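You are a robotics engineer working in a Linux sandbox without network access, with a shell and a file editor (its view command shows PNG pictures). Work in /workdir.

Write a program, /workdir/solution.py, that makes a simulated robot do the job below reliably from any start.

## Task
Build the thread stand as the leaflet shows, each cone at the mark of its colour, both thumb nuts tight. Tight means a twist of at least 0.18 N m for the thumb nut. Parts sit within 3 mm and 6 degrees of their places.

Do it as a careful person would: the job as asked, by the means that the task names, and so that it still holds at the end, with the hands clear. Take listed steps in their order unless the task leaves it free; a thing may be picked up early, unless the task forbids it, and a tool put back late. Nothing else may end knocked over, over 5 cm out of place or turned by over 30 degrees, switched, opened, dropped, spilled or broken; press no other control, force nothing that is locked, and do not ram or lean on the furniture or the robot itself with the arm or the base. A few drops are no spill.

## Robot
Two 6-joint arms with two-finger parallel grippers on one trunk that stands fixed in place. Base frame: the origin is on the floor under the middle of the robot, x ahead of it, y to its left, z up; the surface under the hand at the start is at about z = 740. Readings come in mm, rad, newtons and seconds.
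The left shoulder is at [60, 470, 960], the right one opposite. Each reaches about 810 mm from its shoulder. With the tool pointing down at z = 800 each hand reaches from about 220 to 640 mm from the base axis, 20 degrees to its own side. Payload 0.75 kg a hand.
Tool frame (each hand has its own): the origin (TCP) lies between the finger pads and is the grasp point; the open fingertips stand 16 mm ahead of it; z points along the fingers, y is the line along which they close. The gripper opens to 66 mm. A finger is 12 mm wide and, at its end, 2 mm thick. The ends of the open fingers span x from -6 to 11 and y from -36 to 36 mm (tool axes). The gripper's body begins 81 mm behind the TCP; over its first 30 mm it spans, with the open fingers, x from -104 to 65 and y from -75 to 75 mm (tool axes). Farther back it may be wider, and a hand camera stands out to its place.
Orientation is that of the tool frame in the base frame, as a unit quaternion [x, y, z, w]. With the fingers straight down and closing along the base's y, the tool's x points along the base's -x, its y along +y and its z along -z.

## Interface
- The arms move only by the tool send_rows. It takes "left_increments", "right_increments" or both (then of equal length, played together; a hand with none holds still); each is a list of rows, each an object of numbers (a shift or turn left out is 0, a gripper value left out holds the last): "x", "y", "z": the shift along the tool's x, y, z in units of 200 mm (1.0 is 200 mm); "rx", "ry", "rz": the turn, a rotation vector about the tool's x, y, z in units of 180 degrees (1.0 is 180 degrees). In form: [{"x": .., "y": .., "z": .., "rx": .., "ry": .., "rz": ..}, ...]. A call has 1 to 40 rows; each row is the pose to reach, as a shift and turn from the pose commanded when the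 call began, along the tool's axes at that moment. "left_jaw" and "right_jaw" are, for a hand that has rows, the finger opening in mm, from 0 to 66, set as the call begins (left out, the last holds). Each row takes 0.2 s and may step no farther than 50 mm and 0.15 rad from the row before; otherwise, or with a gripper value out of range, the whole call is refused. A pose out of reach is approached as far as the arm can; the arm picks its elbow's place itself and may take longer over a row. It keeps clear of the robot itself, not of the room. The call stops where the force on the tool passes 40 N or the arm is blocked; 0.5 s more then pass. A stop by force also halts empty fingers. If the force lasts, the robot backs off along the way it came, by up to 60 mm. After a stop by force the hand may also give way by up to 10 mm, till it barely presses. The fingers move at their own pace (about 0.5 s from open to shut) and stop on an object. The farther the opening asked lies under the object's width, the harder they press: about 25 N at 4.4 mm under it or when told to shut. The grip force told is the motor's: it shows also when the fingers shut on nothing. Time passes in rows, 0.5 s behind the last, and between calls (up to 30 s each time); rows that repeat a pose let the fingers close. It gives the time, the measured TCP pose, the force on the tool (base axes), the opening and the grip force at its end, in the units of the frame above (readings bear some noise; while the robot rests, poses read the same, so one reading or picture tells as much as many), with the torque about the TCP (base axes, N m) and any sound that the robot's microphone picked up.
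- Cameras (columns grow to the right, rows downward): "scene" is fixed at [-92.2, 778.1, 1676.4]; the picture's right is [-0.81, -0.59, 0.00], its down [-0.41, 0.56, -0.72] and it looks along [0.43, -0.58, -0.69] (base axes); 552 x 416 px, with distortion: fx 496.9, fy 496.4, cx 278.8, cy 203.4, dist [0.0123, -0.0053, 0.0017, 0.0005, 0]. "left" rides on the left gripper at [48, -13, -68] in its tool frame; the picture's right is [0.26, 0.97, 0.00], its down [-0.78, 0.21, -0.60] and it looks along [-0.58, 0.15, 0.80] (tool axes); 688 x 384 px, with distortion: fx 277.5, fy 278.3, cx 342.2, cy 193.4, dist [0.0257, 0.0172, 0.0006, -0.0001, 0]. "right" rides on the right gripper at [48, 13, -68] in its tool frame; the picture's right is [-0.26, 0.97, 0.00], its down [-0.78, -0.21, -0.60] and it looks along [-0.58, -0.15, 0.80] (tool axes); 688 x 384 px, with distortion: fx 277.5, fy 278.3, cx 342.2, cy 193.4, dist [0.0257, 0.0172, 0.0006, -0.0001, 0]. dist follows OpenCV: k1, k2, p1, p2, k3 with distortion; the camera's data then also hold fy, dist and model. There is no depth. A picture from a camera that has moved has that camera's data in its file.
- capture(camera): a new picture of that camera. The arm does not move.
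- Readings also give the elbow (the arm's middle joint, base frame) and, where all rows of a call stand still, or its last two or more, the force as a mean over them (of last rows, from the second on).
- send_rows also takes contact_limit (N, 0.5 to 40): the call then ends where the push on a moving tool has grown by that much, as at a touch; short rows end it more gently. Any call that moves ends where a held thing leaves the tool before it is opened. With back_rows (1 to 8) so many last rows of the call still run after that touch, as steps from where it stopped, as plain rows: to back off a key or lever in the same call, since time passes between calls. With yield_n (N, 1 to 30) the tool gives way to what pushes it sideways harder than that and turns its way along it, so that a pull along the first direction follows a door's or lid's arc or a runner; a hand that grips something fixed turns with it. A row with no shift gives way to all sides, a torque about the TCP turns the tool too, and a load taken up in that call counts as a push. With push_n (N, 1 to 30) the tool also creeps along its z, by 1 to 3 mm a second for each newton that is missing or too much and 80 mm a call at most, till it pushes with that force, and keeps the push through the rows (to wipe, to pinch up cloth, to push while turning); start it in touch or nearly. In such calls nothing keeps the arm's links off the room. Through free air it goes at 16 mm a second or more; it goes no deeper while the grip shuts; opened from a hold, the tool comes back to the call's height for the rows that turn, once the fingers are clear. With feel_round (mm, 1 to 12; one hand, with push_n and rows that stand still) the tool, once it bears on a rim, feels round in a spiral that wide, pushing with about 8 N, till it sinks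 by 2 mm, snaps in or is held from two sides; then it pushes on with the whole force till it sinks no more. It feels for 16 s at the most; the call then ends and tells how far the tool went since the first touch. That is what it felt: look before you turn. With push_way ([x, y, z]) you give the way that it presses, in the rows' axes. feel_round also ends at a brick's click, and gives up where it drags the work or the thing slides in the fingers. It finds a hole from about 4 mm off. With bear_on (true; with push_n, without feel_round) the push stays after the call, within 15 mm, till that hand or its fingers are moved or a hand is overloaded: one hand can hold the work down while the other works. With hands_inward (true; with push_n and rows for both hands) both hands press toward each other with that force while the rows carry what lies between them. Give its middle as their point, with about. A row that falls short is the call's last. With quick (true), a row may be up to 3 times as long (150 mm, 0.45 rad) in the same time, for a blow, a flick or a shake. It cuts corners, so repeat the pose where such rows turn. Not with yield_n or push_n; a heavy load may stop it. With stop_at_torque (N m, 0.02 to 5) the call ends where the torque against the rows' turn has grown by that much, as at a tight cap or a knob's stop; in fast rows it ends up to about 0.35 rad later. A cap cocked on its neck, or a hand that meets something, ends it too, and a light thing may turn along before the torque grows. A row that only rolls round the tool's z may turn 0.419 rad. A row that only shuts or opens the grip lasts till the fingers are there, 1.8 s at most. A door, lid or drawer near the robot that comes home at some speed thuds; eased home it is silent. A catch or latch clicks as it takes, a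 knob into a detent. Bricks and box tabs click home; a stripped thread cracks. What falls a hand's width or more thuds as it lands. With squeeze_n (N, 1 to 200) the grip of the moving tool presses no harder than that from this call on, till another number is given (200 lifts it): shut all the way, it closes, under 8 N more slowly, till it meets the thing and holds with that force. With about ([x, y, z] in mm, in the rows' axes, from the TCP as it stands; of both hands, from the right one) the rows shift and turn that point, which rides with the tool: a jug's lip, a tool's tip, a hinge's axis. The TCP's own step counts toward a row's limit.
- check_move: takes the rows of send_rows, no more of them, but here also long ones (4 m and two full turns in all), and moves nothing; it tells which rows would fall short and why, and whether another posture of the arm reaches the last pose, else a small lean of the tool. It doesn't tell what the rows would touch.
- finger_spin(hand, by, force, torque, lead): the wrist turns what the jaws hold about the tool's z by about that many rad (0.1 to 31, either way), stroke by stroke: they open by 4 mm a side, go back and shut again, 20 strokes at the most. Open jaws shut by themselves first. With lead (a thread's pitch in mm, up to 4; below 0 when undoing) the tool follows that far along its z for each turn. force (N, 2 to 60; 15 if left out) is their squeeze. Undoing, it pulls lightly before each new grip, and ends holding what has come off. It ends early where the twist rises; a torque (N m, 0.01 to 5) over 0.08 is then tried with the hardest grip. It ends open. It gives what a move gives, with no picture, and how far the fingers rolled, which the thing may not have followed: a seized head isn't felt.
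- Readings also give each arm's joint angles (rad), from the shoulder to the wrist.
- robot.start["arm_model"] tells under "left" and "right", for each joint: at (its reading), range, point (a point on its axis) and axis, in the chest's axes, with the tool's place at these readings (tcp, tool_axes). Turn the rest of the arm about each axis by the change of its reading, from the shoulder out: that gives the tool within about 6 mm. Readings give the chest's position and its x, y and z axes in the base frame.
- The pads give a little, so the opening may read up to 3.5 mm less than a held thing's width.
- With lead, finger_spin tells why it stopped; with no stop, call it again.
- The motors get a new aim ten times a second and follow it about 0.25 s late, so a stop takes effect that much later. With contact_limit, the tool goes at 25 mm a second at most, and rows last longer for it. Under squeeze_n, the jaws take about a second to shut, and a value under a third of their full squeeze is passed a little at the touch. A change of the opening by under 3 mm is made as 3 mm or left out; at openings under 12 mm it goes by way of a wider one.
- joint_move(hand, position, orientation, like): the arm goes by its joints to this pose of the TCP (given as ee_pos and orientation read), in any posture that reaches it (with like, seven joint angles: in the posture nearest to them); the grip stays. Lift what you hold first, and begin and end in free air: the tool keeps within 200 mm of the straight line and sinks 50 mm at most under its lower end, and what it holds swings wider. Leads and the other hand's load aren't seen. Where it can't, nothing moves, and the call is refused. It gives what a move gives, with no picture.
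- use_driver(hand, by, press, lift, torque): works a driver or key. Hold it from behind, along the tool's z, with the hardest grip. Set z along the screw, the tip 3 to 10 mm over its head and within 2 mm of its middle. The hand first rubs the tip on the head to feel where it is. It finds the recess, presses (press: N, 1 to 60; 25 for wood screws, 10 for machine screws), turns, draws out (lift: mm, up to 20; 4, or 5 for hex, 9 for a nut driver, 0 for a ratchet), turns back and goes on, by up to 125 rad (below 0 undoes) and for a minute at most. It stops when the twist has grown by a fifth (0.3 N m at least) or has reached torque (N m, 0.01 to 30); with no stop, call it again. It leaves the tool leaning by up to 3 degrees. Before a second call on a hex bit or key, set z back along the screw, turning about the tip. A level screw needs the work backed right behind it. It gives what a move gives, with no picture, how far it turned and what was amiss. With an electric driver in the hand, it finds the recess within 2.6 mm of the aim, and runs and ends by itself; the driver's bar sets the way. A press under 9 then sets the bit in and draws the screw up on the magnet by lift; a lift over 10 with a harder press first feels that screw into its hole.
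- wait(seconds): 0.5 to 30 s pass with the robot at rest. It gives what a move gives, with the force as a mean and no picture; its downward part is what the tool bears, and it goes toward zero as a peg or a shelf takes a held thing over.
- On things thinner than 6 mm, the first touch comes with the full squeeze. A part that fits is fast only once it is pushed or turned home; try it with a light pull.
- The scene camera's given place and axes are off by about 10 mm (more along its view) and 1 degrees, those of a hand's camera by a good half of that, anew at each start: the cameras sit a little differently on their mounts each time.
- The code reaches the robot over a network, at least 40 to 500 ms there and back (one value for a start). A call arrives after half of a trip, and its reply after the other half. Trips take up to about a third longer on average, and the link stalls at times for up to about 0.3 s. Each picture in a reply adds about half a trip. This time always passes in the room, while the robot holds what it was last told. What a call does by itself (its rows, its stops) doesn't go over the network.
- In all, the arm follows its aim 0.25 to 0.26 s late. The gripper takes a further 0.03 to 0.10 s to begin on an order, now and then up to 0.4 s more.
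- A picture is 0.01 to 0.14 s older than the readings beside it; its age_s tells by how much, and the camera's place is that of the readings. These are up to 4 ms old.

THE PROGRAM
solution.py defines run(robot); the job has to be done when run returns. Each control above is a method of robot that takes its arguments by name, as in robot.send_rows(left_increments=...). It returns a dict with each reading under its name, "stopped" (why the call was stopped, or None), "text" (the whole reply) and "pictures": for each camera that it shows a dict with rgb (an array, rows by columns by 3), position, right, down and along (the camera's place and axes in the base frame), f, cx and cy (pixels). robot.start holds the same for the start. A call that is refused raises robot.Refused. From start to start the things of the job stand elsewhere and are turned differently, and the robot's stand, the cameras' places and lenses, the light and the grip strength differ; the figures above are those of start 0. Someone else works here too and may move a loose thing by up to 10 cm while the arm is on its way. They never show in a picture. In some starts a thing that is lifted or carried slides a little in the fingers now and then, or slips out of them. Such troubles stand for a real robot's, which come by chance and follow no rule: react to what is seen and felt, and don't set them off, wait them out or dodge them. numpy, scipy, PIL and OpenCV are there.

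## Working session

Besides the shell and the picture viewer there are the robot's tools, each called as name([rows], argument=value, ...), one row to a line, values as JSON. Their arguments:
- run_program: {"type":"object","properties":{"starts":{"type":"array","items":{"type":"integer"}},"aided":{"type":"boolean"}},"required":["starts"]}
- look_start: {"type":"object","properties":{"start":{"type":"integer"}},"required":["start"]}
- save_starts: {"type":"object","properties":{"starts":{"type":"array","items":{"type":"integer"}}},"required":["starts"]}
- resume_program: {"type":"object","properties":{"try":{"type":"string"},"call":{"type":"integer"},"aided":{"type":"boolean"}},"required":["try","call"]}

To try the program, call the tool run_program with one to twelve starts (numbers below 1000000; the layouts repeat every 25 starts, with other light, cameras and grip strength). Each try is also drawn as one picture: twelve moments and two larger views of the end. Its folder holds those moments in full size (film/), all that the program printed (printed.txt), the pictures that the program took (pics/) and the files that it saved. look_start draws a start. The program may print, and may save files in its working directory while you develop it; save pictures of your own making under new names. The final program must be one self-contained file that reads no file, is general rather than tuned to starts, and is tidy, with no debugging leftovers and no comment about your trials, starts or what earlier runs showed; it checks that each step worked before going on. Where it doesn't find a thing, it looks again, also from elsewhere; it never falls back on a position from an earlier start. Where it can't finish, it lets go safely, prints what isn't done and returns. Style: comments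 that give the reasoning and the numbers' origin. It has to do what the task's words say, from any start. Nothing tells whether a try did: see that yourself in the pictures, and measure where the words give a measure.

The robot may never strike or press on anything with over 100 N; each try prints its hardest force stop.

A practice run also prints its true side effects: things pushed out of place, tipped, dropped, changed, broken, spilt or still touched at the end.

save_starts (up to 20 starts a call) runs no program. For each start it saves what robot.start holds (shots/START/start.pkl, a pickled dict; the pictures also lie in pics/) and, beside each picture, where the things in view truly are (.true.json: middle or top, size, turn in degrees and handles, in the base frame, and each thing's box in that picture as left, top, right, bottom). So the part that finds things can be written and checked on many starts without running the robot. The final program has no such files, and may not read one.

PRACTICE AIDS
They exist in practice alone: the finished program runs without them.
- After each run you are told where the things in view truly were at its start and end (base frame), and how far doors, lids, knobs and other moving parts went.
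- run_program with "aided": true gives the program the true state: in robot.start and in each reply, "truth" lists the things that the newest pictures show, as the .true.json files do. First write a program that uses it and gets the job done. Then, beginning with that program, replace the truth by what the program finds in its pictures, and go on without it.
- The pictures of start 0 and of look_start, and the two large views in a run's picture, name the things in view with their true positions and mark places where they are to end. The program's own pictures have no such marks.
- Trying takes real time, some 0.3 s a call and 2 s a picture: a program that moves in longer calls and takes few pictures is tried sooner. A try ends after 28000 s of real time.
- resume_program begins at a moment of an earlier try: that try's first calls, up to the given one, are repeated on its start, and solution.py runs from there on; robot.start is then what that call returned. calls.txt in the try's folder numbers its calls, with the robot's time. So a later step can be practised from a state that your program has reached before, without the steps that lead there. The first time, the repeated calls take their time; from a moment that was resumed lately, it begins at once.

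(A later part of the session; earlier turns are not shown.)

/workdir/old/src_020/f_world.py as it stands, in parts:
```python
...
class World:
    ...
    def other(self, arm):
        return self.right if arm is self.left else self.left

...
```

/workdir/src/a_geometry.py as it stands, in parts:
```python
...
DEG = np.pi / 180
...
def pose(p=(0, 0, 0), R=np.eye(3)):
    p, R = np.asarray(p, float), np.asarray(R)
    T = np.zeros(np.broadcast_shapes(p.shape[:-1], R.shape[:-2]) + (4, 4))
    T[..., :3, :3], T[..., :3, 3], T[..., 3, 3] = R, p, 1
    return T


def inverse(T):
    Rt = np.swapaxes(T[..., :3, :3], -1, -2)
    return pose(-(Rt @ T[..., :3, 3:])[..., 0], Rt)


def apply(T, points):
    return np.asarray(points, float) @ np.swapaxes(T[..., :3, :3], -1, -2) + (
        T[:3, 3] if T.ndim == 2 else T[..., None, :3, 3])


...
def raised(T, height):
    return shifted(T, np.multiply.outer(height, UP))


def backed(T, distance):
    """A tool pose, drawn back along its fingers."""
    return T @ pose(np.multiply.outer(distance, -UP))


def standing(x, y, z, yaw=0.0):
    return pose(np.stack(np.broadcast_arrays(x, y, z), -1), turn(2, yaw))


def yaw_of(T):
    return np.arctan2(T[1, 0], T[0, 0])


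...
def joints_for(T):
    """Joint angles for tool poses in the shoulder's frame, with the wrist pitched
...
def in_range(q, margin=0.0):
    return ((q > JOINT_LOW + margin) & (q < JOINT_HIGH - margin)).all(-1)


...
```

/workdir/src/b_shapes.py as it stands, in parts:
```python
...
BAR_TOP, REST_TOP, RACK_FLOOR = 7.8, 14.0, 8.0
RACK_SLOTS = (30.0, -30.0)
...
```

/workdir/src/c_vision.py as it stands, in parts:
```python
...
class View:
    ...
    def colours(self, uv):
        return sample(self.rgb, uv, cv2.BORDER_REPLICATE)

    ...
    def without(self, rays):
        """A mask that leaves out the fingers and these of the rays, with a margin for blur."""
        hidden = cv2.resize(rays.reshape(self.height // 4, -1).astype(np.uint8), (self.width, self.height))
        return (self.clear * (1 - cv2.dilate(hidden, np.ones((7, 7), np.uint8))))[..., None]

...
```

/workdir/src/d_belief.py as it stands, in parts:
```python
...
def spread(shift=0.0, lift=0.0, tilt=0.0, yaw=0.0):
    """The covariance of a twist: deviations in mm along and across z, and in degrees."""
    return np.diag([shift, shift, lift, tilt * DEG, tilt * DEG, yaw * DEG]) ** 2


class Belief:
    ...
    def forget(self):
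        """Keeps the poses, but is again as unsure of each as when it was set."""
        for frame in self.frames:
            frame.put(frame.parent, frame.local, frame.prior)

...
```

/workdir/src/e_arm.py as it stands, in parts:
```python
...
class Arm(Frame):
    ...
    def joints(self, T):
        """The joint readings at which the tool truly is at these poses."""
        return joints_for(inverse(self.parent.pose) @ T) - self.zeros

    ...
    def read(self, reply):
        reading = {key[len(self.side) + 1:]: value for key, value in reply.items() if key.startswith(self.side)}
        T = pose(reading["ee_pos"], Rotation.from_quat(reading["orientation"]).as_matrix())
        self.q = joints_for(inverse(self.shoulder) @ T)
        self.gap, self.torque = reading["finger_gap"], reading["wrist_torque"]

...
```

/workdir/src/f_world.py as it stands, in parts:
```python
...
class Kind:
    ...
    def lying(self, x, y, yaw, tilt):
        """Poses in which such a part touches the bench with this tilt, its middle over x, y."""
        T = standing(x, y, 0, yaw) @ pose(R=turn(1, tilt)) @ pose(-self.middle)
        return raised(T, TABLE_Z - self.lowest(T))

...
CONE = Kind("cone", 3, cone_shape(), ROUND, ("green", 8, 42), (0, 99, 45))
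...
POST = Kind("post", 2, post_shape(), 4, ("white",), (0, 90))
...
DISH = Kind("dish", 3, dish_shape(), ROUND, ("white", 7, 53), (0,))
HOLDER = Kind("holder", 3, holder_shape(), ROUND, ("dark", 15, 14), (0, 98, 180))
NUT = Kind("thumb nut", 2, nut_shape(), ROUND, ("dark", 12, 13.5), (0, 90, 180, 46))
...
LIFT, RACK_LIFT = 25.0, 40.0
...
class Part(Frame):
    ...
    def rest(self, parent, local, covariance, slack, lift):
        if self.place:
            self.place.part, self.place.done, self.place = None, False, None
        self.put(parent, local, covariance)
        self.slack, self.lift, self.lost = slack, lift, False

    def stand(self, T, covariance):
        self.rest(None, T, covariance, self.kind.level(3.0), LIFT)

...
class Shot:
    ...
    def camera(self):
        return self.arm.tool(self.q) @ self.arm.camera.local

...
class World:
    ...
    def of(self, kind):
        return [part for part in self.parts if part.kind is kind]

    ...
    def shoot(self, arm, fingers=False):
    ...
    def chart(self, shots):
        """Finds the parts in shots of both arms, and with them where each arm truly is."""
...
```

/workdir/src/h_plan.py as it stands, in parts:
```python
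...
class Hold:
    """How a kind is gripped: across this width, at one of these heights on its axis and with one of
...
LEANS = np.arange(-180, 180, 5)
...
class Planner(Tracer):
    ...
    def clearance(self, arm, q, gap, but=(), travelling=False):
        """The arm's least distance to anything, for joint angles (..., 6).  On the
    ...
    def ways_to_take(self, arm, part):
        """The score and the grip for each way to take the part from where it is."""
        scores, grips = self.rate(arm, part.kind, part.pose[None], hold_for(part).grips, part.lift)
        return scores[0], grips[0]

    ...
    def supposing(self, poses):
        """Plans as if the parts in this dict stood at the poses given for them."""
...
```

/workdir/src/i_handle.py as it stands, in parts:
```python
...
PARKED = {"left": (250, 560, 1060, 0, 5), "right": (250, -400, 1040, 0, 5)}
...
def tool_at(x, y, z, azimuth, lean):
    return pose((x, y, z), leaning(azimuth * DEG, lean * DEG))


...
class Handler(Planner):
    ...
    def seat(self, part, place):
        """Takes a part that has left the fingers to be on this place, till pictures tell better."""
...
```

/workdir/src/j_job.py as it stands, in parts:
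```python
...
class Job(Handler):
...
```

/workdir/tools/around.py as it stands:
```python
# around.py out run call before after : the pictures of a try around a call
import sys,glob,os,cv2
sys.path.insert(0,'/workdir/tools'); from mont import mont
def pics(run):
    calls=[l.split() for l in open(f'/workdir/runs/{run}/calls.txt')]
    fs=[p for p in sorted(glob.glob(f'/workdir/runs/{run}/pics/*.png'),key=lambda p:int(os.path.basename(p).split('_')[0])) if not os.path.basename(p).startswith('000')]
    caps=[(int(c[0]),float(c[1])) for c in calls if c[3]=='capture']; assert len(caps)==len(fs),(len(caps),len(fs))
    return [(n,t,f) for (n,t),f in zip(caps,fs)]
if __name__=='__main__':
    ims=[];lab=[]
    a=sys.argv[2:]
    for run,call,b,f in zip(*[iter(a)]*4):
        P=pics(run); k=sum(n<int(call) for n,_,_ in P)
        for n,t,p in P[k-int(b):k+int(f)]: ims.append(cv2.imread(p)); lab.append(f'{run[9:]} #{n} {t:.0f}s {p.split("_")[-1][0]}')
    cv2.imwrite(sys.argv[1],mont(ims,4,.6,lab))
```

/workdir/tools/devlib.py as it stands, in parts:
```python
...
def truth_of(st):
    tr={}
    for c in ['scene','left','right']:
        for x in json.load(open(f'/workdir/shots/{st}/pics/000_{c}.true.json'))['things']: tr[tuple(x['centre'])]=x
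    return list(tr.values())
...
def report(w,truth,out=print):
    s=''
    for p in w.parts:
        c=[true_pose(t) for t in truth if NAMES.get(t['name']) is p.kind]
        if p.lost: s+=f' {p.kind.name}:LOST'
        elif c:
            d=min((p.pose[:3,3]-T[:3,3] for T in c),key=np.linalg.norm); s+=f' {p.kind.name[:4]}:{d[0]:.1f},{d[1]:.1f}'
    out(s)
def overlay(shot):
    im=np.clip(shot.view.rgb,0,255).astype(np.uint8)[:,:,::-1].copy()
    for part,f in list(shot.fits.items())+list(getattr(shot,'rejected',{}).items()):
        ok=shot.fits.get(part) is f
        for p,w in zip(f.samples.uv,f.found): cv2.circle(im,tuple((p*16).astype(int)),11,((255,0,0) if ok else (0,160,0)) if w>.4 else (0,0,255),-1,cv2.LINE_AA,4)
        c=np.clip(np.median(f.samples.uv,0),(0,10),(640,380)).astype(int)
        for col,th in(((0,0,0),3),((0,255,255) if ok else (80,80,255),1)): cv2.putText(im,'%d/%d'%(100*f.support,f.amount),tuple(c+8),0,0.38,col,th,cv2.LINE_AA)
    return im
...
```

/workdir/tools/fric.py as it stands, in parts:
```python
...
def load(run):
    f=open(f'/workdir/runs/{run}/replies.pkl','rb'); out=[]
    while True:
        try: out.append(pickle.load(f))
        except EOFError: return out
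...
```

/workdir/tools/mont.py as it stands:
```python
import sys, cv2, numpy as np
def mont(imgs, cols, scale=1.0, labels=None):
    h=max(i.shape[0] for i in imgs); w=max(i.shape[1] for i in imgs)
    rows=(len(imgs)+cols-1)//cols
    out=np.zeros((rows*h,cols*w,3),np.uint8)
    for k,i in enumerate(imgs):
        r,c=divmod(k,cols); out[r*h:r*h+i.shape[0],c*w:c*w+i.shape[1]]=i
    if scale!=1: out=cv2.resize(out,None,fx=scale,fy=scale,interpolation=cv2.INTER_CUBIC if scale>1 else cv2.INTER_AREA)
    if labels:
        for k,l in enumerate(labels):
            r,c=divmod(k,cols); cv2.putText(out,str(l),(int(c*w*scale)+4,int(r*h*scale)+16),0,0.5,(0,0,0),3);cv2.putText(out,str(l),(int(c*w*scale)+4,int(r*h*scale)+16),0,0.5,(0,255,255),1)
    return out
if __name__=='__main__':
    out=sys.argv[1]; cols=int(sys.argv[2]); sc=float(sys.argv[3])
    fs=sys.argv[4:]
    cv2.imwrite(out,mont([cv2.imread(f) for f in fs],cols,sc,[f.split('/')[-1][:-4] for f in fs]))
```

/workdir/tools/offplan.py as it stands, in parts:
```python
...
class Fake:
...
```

View /workdir/v/a.png

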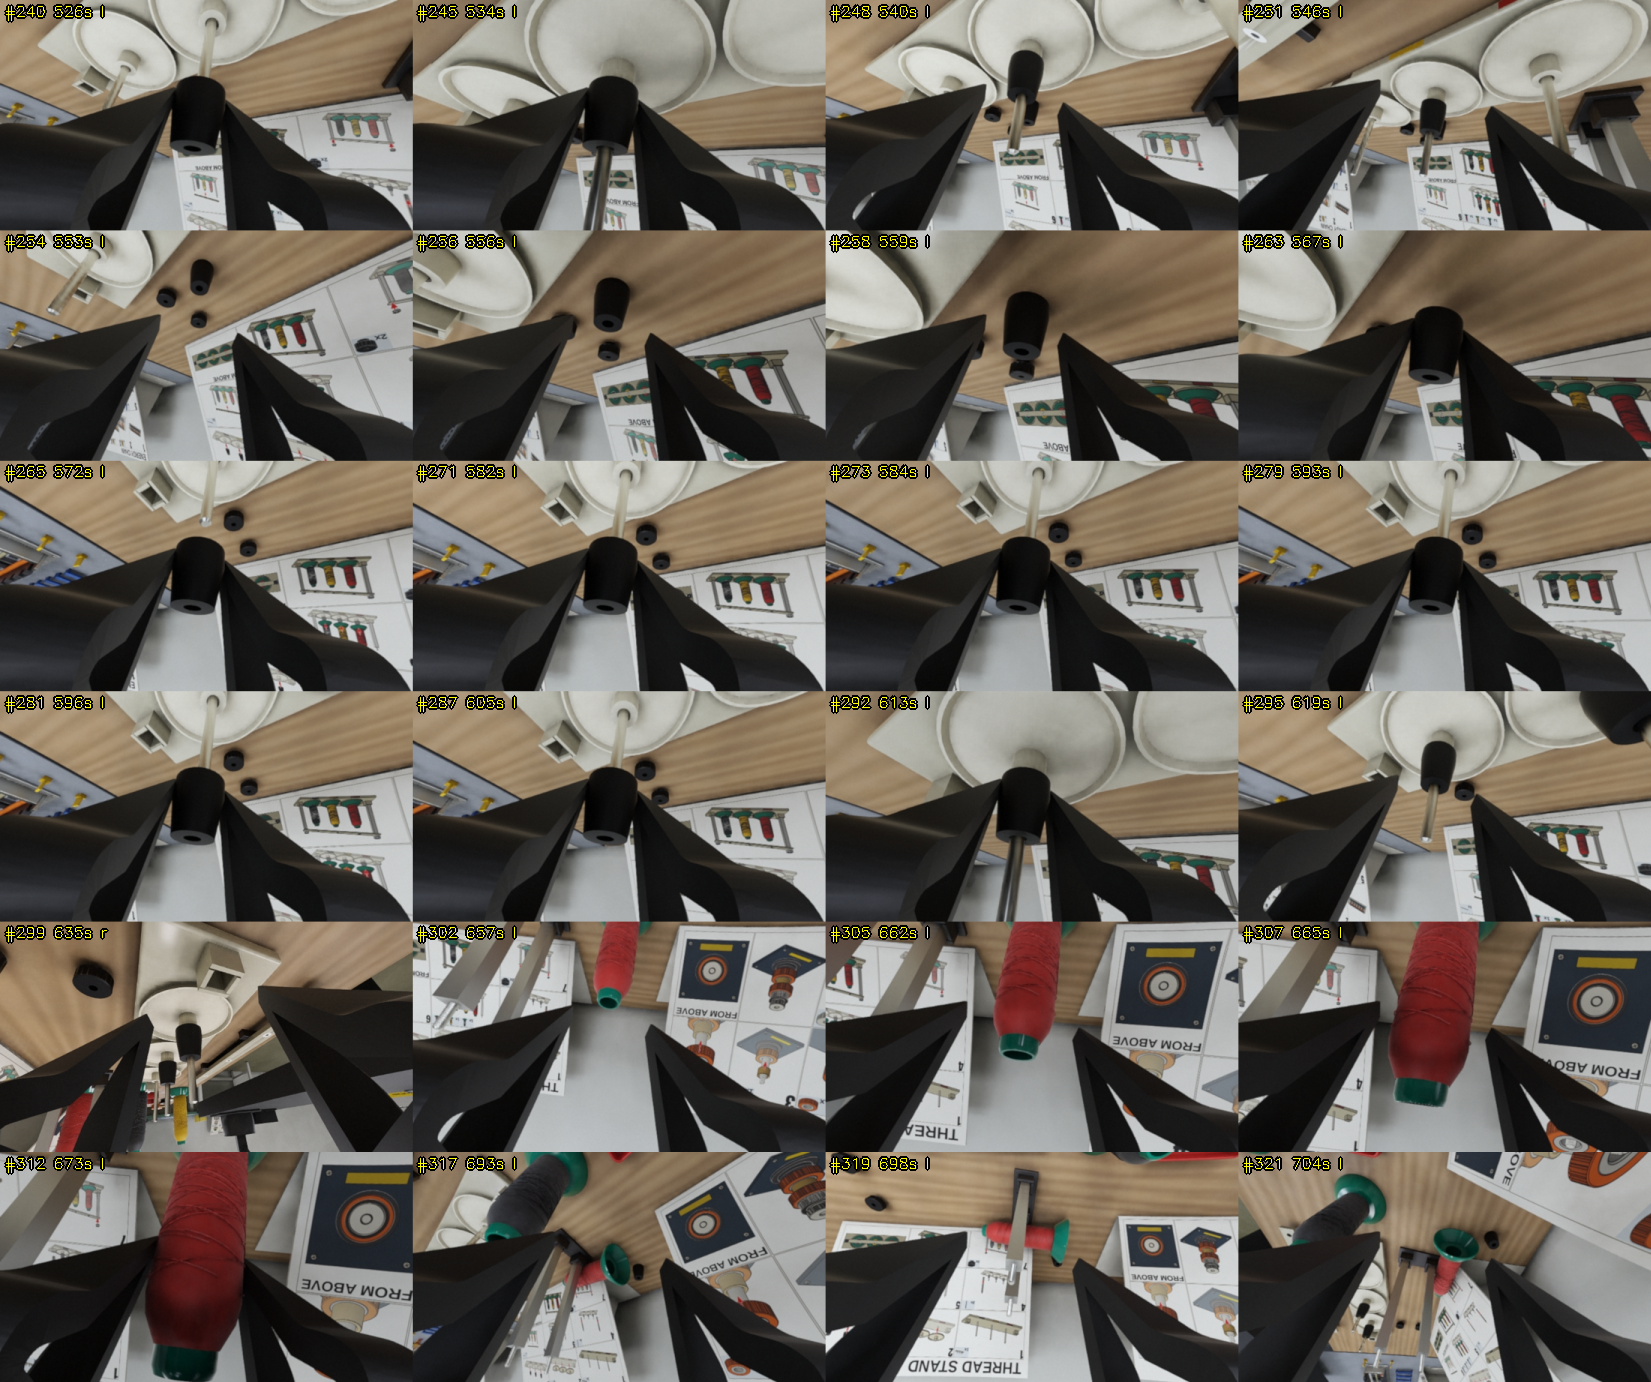

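```bash
cd /workdir; cat > tools/off75.py <<'P'
import glob,pickle,sys,time,json
__name__='x'
exec(open('/workdir/tools/offplan.py').read())
def state75(dx=0,dy=0,dyaw=0):
    w=Job(Fake(pickle.load(open('/workdir/shots/0/start.pkl','rb'))))
    S=lambda p,x,y,z=740,a=0: p.stand(standing(x,y,z,a*DEG),spread())
    S(w.foot,437,80,740,1); S(w.leaflet,650,55); S(w.rack,575.5,245.5,740,-6); S(w.bar,310,89,754,-1); S(w.rests,310,89,740,-1)
    for p,x in zip(w.of(POST),RACK_SLOTS): p.rest(w.rack,pose((x,0,RACK_FLOOR)),spread(),spread(),RACK_LIFT)
    for p,xy in zip(w.of(NUT),((596,-50),(530,-49))): S(p,*xy)
    c=w.of(CONE); S(c[1],308,452); S(c[2],457,363); c[0].rest(None,CONE.lying(642+dx,249+dy,(-98+dyaw)*DEG,96*DEG),spread(),spread(),LIFT)
    for p,pl in [*zip(w.of(DISH),w.steps[0]),*zip(w.of(HOLDER),w.steps[1][1:])]:
        p.stand(pl.pose,spread()); w.seat(p,pl); pl.done=True
    S(w.of(HOLDER)[2],726,331)
    for k,q in enumerate(c): q.colours=[(0,2,np.eye(3)[k]*100+20)]; w.foot.colours.append((k,2,np.eye(3)[k]*100+20))
    for a in w.arms: a.q=a.joints(tool_at(*PARKED[a.side]))
    return w
P
cat > /tmp/t1.py <<'P'
exec(open('/workdir/tools/off75.py').read())
print([ (t['name'],t['centre'],t['size']) for t in truth_of(0) if 'leaflet' in t['name']])
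w=state75(); cone=w.of(CONE)[0]; h=w.of(HOLDER)[2]; arm=w.left
print(apply(cone.pose,[(0,0,0),(0,0,174)]))
print('cone',w.ways_to_take(arm,cone)[0].max(),'holder',w.ways_to_take(arm,h)[0].max())
with w.without(cone): print('holder w/o cone',w.ways_to_take(arm,h)[0].max())
for ps in ([w.of(POST)[0]],[w.of(POST)[1]],w.of(POST),[w.leaflet]):
    with w.supposing({p:raised(p.pose,-500) for p in ps}): print('without',[p.kind.name for p in ps],w.ways_to_take(arm,cone)[0].max())
# best clearance over all grips
for hgt in (125,100,75,50,42,36):
    H=Hold(46.8,66,12,[hgt],LEANS,lean_cost=0); T=(cone.pose@CONE.turns@H.grips[:,None]).reshape(-1,4,4); T=T[(T[:,2,2]<-.3)&(abs(T[:,2,1])<.8)]
    q=arm.joints(np.array([T,backed(T,27),backed(T,55),raised(T,12),raised(T,37)])); ok=in_range(q,.04).all(0); T=T[ok]; q=q[:,ok]
    for gap in (66,56):
        r=w.clearance(arm,q,gap); k=r.min(0).argmax(); print(hgt,gap,len(T),r[:,k],T[k,:3,2],T[k,2,1].round(2))
P
OMP_NUM_THREADS=1 python /tmp/t1.py
```

```text
[]
[[654.06 334.83 785.78]
 [629.98 163.47 767.59]]
cone -inf holder -inf
holder w/o cone 12.928516723698968
without ['post'] 6.578632732623969
without ['post'] -inf
without ['post', 'post'] 6.578632732623969
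without ['leaflet'] -inf
125 66 85 [-10.34   4.4   13.08  -7.15  -7.15] [ 0.52  0.36 -0.77] 0.5
125 56 85 [-15.95 -11.82   0.98 -10.09 -10.09] [ 0.52  0.43 -0.74] -0.5
100 66 88 [-11.39  -9.91  -8.41 -16.09  -8.45] [ 0.29 -0.82 -0.49] -0.7
100 56 88 [-11.39  -9.91  -8.41  -9.48 -12.58] [ 0.29 -0.82 -0.49] -0.7
75 66 93 [-6.39  3.23  1.56 -6.39 -3.12] [ 0.3  -0.62 -0.73] -0.5
75 56 93 [-3.84 10.25 17.51 -3.84  4.08] [ 0.26 -0.68 -0.68] 0.5
50 66 94 [ 5.42  5.96 18.84  5.42  5.42] [ 0.19 -0.36 -0.91] -0.26
50 56 94 [ 5.42  5.96 18.84  5.42  5.42] [ 0.19 -0.36 -0.91] -0.26
42 66 95 [ 5.4  12.25 18.04  5.4   5.4 ] [ 0.21 -0.28 -0.94] -0.26
42 56 95 [ 4.23 11.11 18.04  5.4   5.4 ] [ 0.21 -0.28 -0.94] -0.26
36 66 96 [ 4.56  9.72 21.84  6.28 11.37] [ 0.21 -0.28 -0.94] -0.26
36 56 96 [ 2.28  8.17 11.67  3.62  3.62] [ 0.23 -0.19 -0.95] -0.26
```

```bash
cd /workdir; grep joint_move runs/030_start76/calls.txt runs/030_start69/calls.txt; python - <<'P'
import sys,json; sys.path.insert(0,'/workdir/tools')
from around import *
P=pics('030_start76'); print(' '.join(f"{n}{f.split('_')[-1][0]}:{','.join(str(round(v)) for v in json.load(open(f[:-3]+'json'))['position'])}" for n,t,f in P if 280<n<520))
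P
```

```text
runs/030_start76/calls.txt:1 0.8 s joint_move
runs/030_start76/calls.txt:3 5.4 s joint_move
runs/030_start69/calls.txt:1 0.8 s joint_move
runs/030_start69/calls.txt:3 5.3 s joint_move
runs/030_start69/calls.txt:739 1301.7 s joint_move
runs/030_start69/calls.txt:759 1345.6 s joint_move
281l:517,128,856 283l:529,121,822 288l:533,118,826 290l:414,276,940 295l:414,278,910 300l:412,279,840 303l:405,302,888 306l:357,350,901 309l:459,108,926 311l:480,68,848 313l:488,52,818 318l:492,44,825 320l:314,-80,821 323l:314,-83,802 326l:303,-57,851 330r:510,-242,968 332r:523,-235,877 334r:529,-231,844 342r:534,-228,852 344r:296,-105,849 347r:294,-106,832 349r:301,-97,834 351r:294,-104,852 353r:312,-99,853 356r:314,-97,839 358r:318,-86,841 361r:318,-80,897 365l:374,282,1072 367l:429,281,1001 369l:454,282,973 375l:464,282,995 377l:426,-8,1011 380r:214,-183,1002 391r:215,-182,1002 392l:428,-7,976 395r:215,-182,1002 396l:426,-9,967 399l:428,25,1012 403l:365,156,932 405l:220,113,924 407l:275,8,965 409l:192,-6,924 412r:343,-144,948 414r:251,-106,937 416r:439,-32,961 421l:358,158,964 423l:214,142,941 425l:464,97,921 427l:310,27,980 430l:186,28,927 432l:273,-98,931 436r:439,-30,954 438r:372,-103,956 441l:224,522,919 443l:337,174,960 445l:226,149,949 447l:201,16,932 450r:309,32,956 454l:455,18,930 456l:398,78,958 458l:309,97,964 460l:245,-84,922 462l:355,226,918 464l:227,207,928 466l:157,83,915 469r:379,-105,959 471r:296,-181,898 474l:267,382,1043 477r:526,-471,1050 480r:184,-75,926 482r:229,-78,847 484r:247,-81,817 489r:256,-81,822 492r:390,-246,865 495r:389,-245,844 498r:352,-237,883 503l:445,284,1067 505l:497,284,994 507l:518,283,964 512l:532,284,988 514l:372,270,1010 517r:318,62,977
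```

```bash
cd /workdir; python - <<'P'
import sys,json; sys.path.insert(0,'/workdir/tools')
from around import *
P=[p for p in pics('030_start76') if p[0] in (323,326,334,342,344,347,349,351,353,356,358,361,377,391,396,399,403,414,432,460,469,471,480,482)]
cv2.imwrite('/workdir/v/a.png',mont([cv2.imread(f) for _,_,f in P],4,.6,[f'#{n} {t:.0f}s {f.split("_")[-1][0]}' for n,t,f in P]))
P
```

```text
(no output)
```

View /workdir/v/a.png

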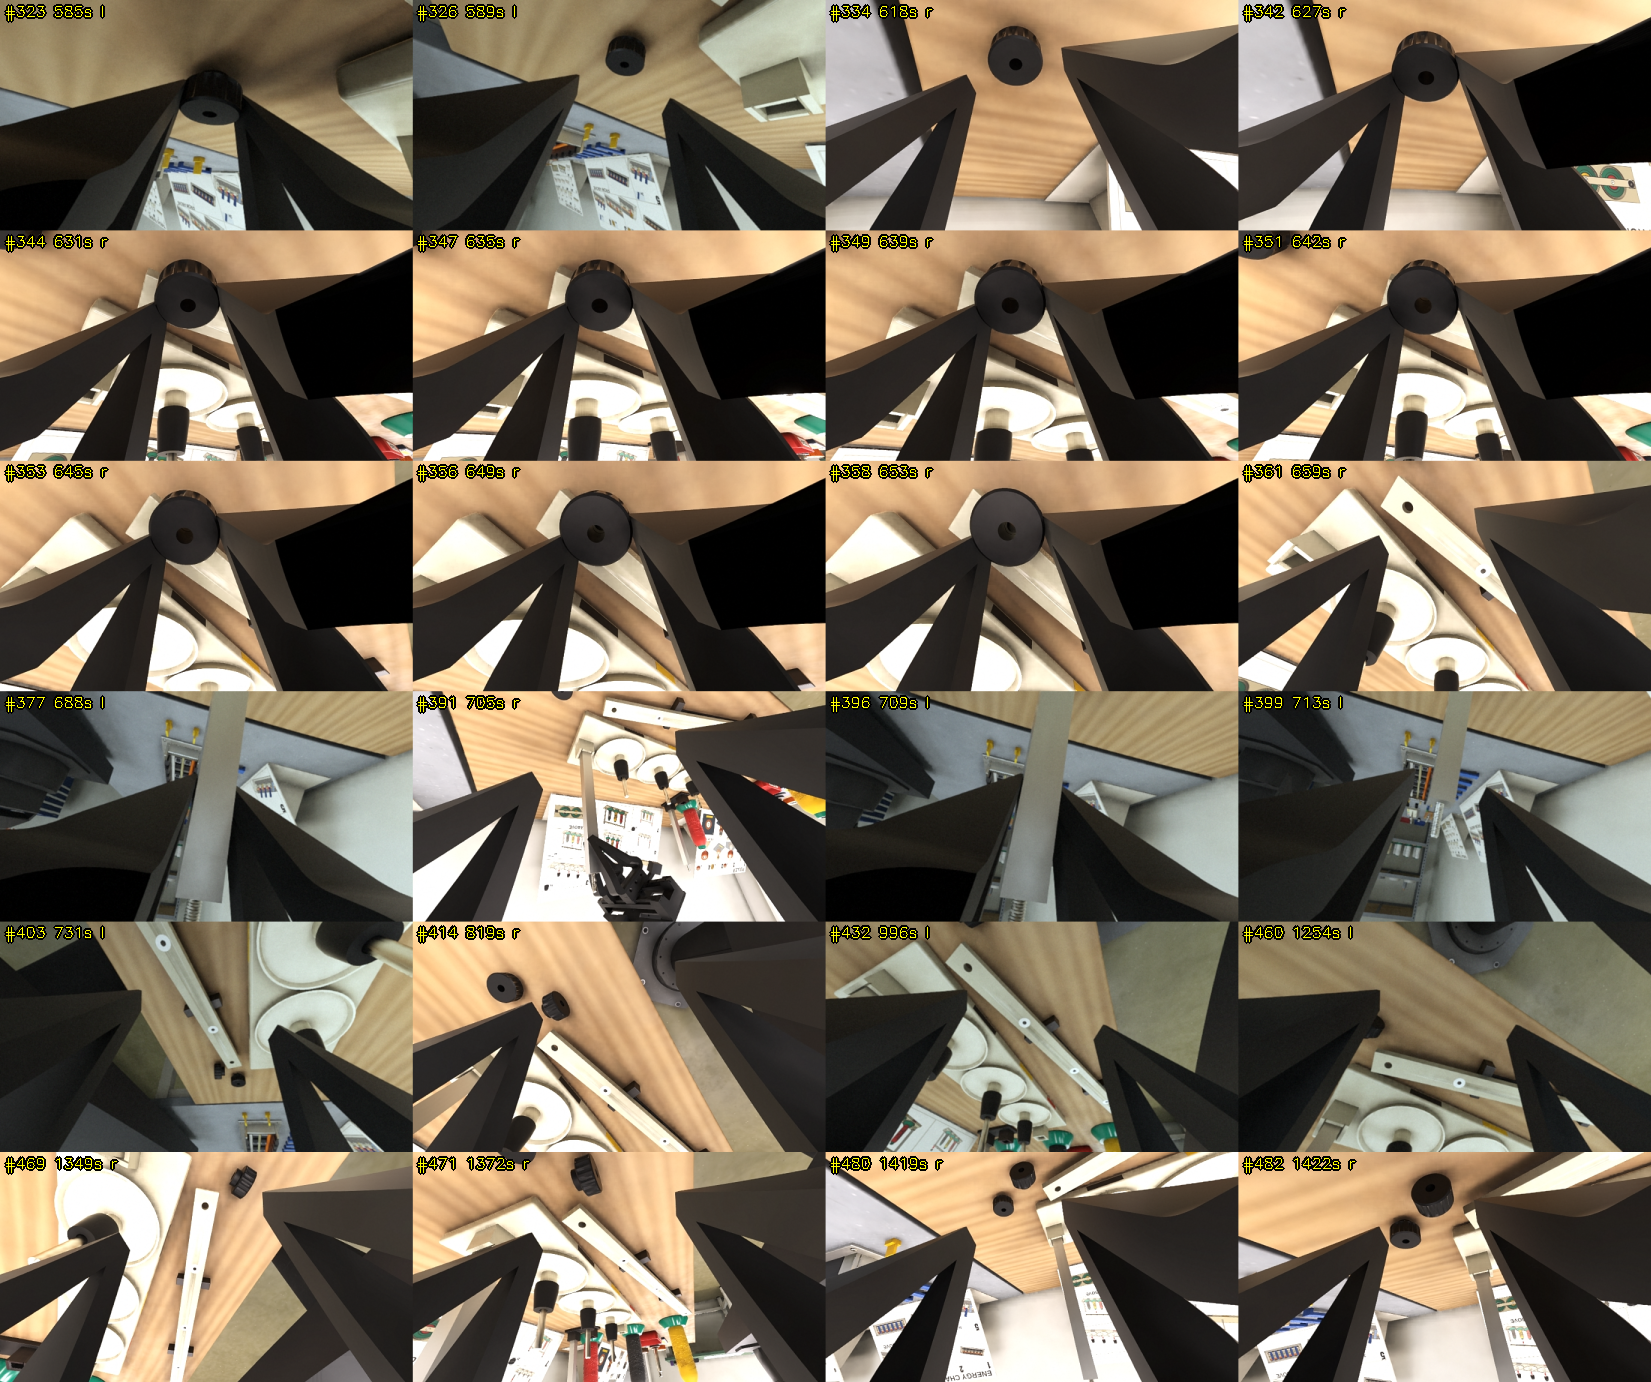

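save_starts(starts=[76])

```text
shots/76: start.pkl, pics/000_scene.true.json, pics/000_right.true.json, pics/000_left.true.json
```

```bash
cd /workdir; cat > tools/offfinal.py <<'P'
# replays pictures of a try of the final program (no replies saved) through the present code
import glob,pickle,sys,time,json,os
for f in sorted(glob.glob('/workdir/src/[a-z]_*.py')): exec(open(f).read())
exec(open('/workdir/tools/devlib.py').read())
from around import pics
class Fake:
    def __init__(s,start): s.start=start
    def capture(s,camera): return {'pictures':{camera:s.pic}}
def begin(run):
    st=int(run.split('start')[-1]); r=Fake(pickle.load(open(f'/workdir/shots/{st}/start.pkl','rb'))); w=Job(r); w.r=r; w.mounts={a:a.camera.local.copy() for a in w.arms}; return w
def stage(w,f,gap=66.):
    c=json.load(open(f[:-3]+'json')); c['rgb']=cv2.imread(f)[:,:,::-1]; w.r.pic=c; arm=w.left if 'left' in f else w.right
    T=pose(c['position'],Rotation.from_matrix(np.array([c['right'],c['down'],c['along']]).T).as_matrix())
    arm.q=joints_for(inverse(arm.shoulder)@T@inverse(w.mounts[arm])); arm.gap=gap; arm.other.q=arm.other.joints(tool_at(*PARKED[arm.other.side])); return arm
def survey(w,files):
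    shots=[]; w.belief.forget()
    for part in w.parts: part.lost=part is not w.leaflet
    for f in files: shots.append(w.shoot(stage(w,f),True))
    try: w.chart(shots)
    except Trouble as e: print('TROUBLE',e)
    return shots
P
cat > /tmp/t2.py <<'P'
exec(open('/workdir/tools/offfinal.py').read())
run='030_start76'; w=begin(run); P=pics(run); print([(n,f.split('_')[-1][0]) for n,t,f in P[:22]])
survey(w,[p[2] for p in P[:8]]); shots=survey(w,[p[2] for p in P[8:16]])
report(w,truth_of(76)); print('bar',w.bar.pose[:3,3],yaw_of(w.bar.pose)/DEG,[(round(s.fits[w.bar].support,2),round(s.fits[w.bar].amount)) if w.bar in s.fits else None for s in shots])
for s in shots: s.rejected={}
cv2.imwrite('/workdir/v/a.png',mont([overlay(s) for s in shots],3,.75))
P
OMP_NUM_THREADS=1 python /tmp/t2.py
```

```text
[(5, 'l'), (7, 'l'), (9, 'l'), (11, 'l'), (14, 'r'), (16, 'r'), (18, 'r'), (20, 'r'), (23, 'l'), (25, 'l'), (27, 'l'), (29, 'l'), (32, 'r'), (34, 'r'), (36, 'r'), (38, 'r'), (41, 'l'), (44, 'r'), (47, 'l'), (49, 'l'), (51, 'l'), (55, 'l')]
TROUBLE the right camera does not show the foot
 foot:-5.6,1.9 cone:-7.5,1.8 cone:-7.3,2.9 cone:LOST post:-6.3,2.6 post:-6.1,3.2 bar:LOST bar rest:LOST dish:-3.8,3.6 dish:-3.4,1.9 dish:-2.8,0.8 hold:-5.3,2.5 hold:-5.9,2.6 hold:-5.8,2.1 thum:-3.1,2.6 thum:-4.9,2.0
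bar [0. 0. 0.] 0.0 [None, None, None, None, None, None, None, None]
```

```bash
cd /workdir && cmp solution.py old/solution_026.py && diff -r src old/src_026 && ls && cat tools/marks.py && wc -l src/*.py
```

```text
__pycache__
drop.json
drops
old
pics
runs
shots
solution.py
src
start0
tools
v
# for each try: the late hand pictures that best show the foot's marks with the cones
import sys,glob,json,os,numpy as np,cv2
sys.path.insert(0,'/workdir/tools'); from mont import mont
feet={20:(426,58,-91),21:(432,113,-90),22:(427,24,-91),23:(436,123,-94),24:(447,165,-90),53:(426,158,-91),54:(426,68,-91),55:(444,114,-87),56:(423,106,-90),57:(450,168,-90),58:(442,63,-91),59:(429,72,-88)}
def best(run,foot):
    x,y,a=foot; a=np.radians(a+90); R=np.array([[np.cos(a),-np.sin(a),0],[np.sin(a),np.cos(a),0],[0,0,1]])
    P=np.array([(u,v,z) for v in(110,0,-110) for u,z in((-58,9),(-23,70))])@R.T+(x,y,740)
    fs=sorted(glob.glob(f'/workdir/runs/{run}/pics/*.json'),key=lambda p:int(os.path.basename(p).split('_')[0])); fs=fs[int(len(fs)*.72):]; out=[]
    for f in fs:
        c=json.load(open(f)); Q=(P-c['position'])@np.array([c['right'],c['down'],c['along']]).T; uv=Q[:,:2]/Q[:,2:]*c['f']+(c['cx'],c['cy'])
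        ok=(Q[:,2]>30)&(uv[:,0]>20)&(uv[:,0]<668)&(uv[:,1]>15)&(uv[:,1]<250); ray=(c['position']-P[2])/np.linalg.norm(c['position']-P[2])
        out.append((ok.sum()+8*min((-ray@R[:,0]),.5),f[:-4]+'png'))
    return sorted(out)[::-1]
if __name__=='__main__':
    ims=[];lab=[]
    for s in map(int,sys.argv[3:]):
        f=best(f'026_start{s}',feet[s])[int(sys.argv[2])][1]; ims.append(cv2.imread(f)); lab.append(f'{s} '+os.path.basename(f))
    cv2.imwrite(sys.argv[1],mont(ims,2,1,lab))
   162 src/a_geometry.py
   323 src/b_shapes.py
   212 src/c_vision.py
    78 src/d_belief.py
   217 src/e_arm.py
   461 src/f_world.py
   118 src/g_trace.py
   286 src/h_plan.py
   332 src/i_handle.py
   339 src/j_job.py
  2528 total
```

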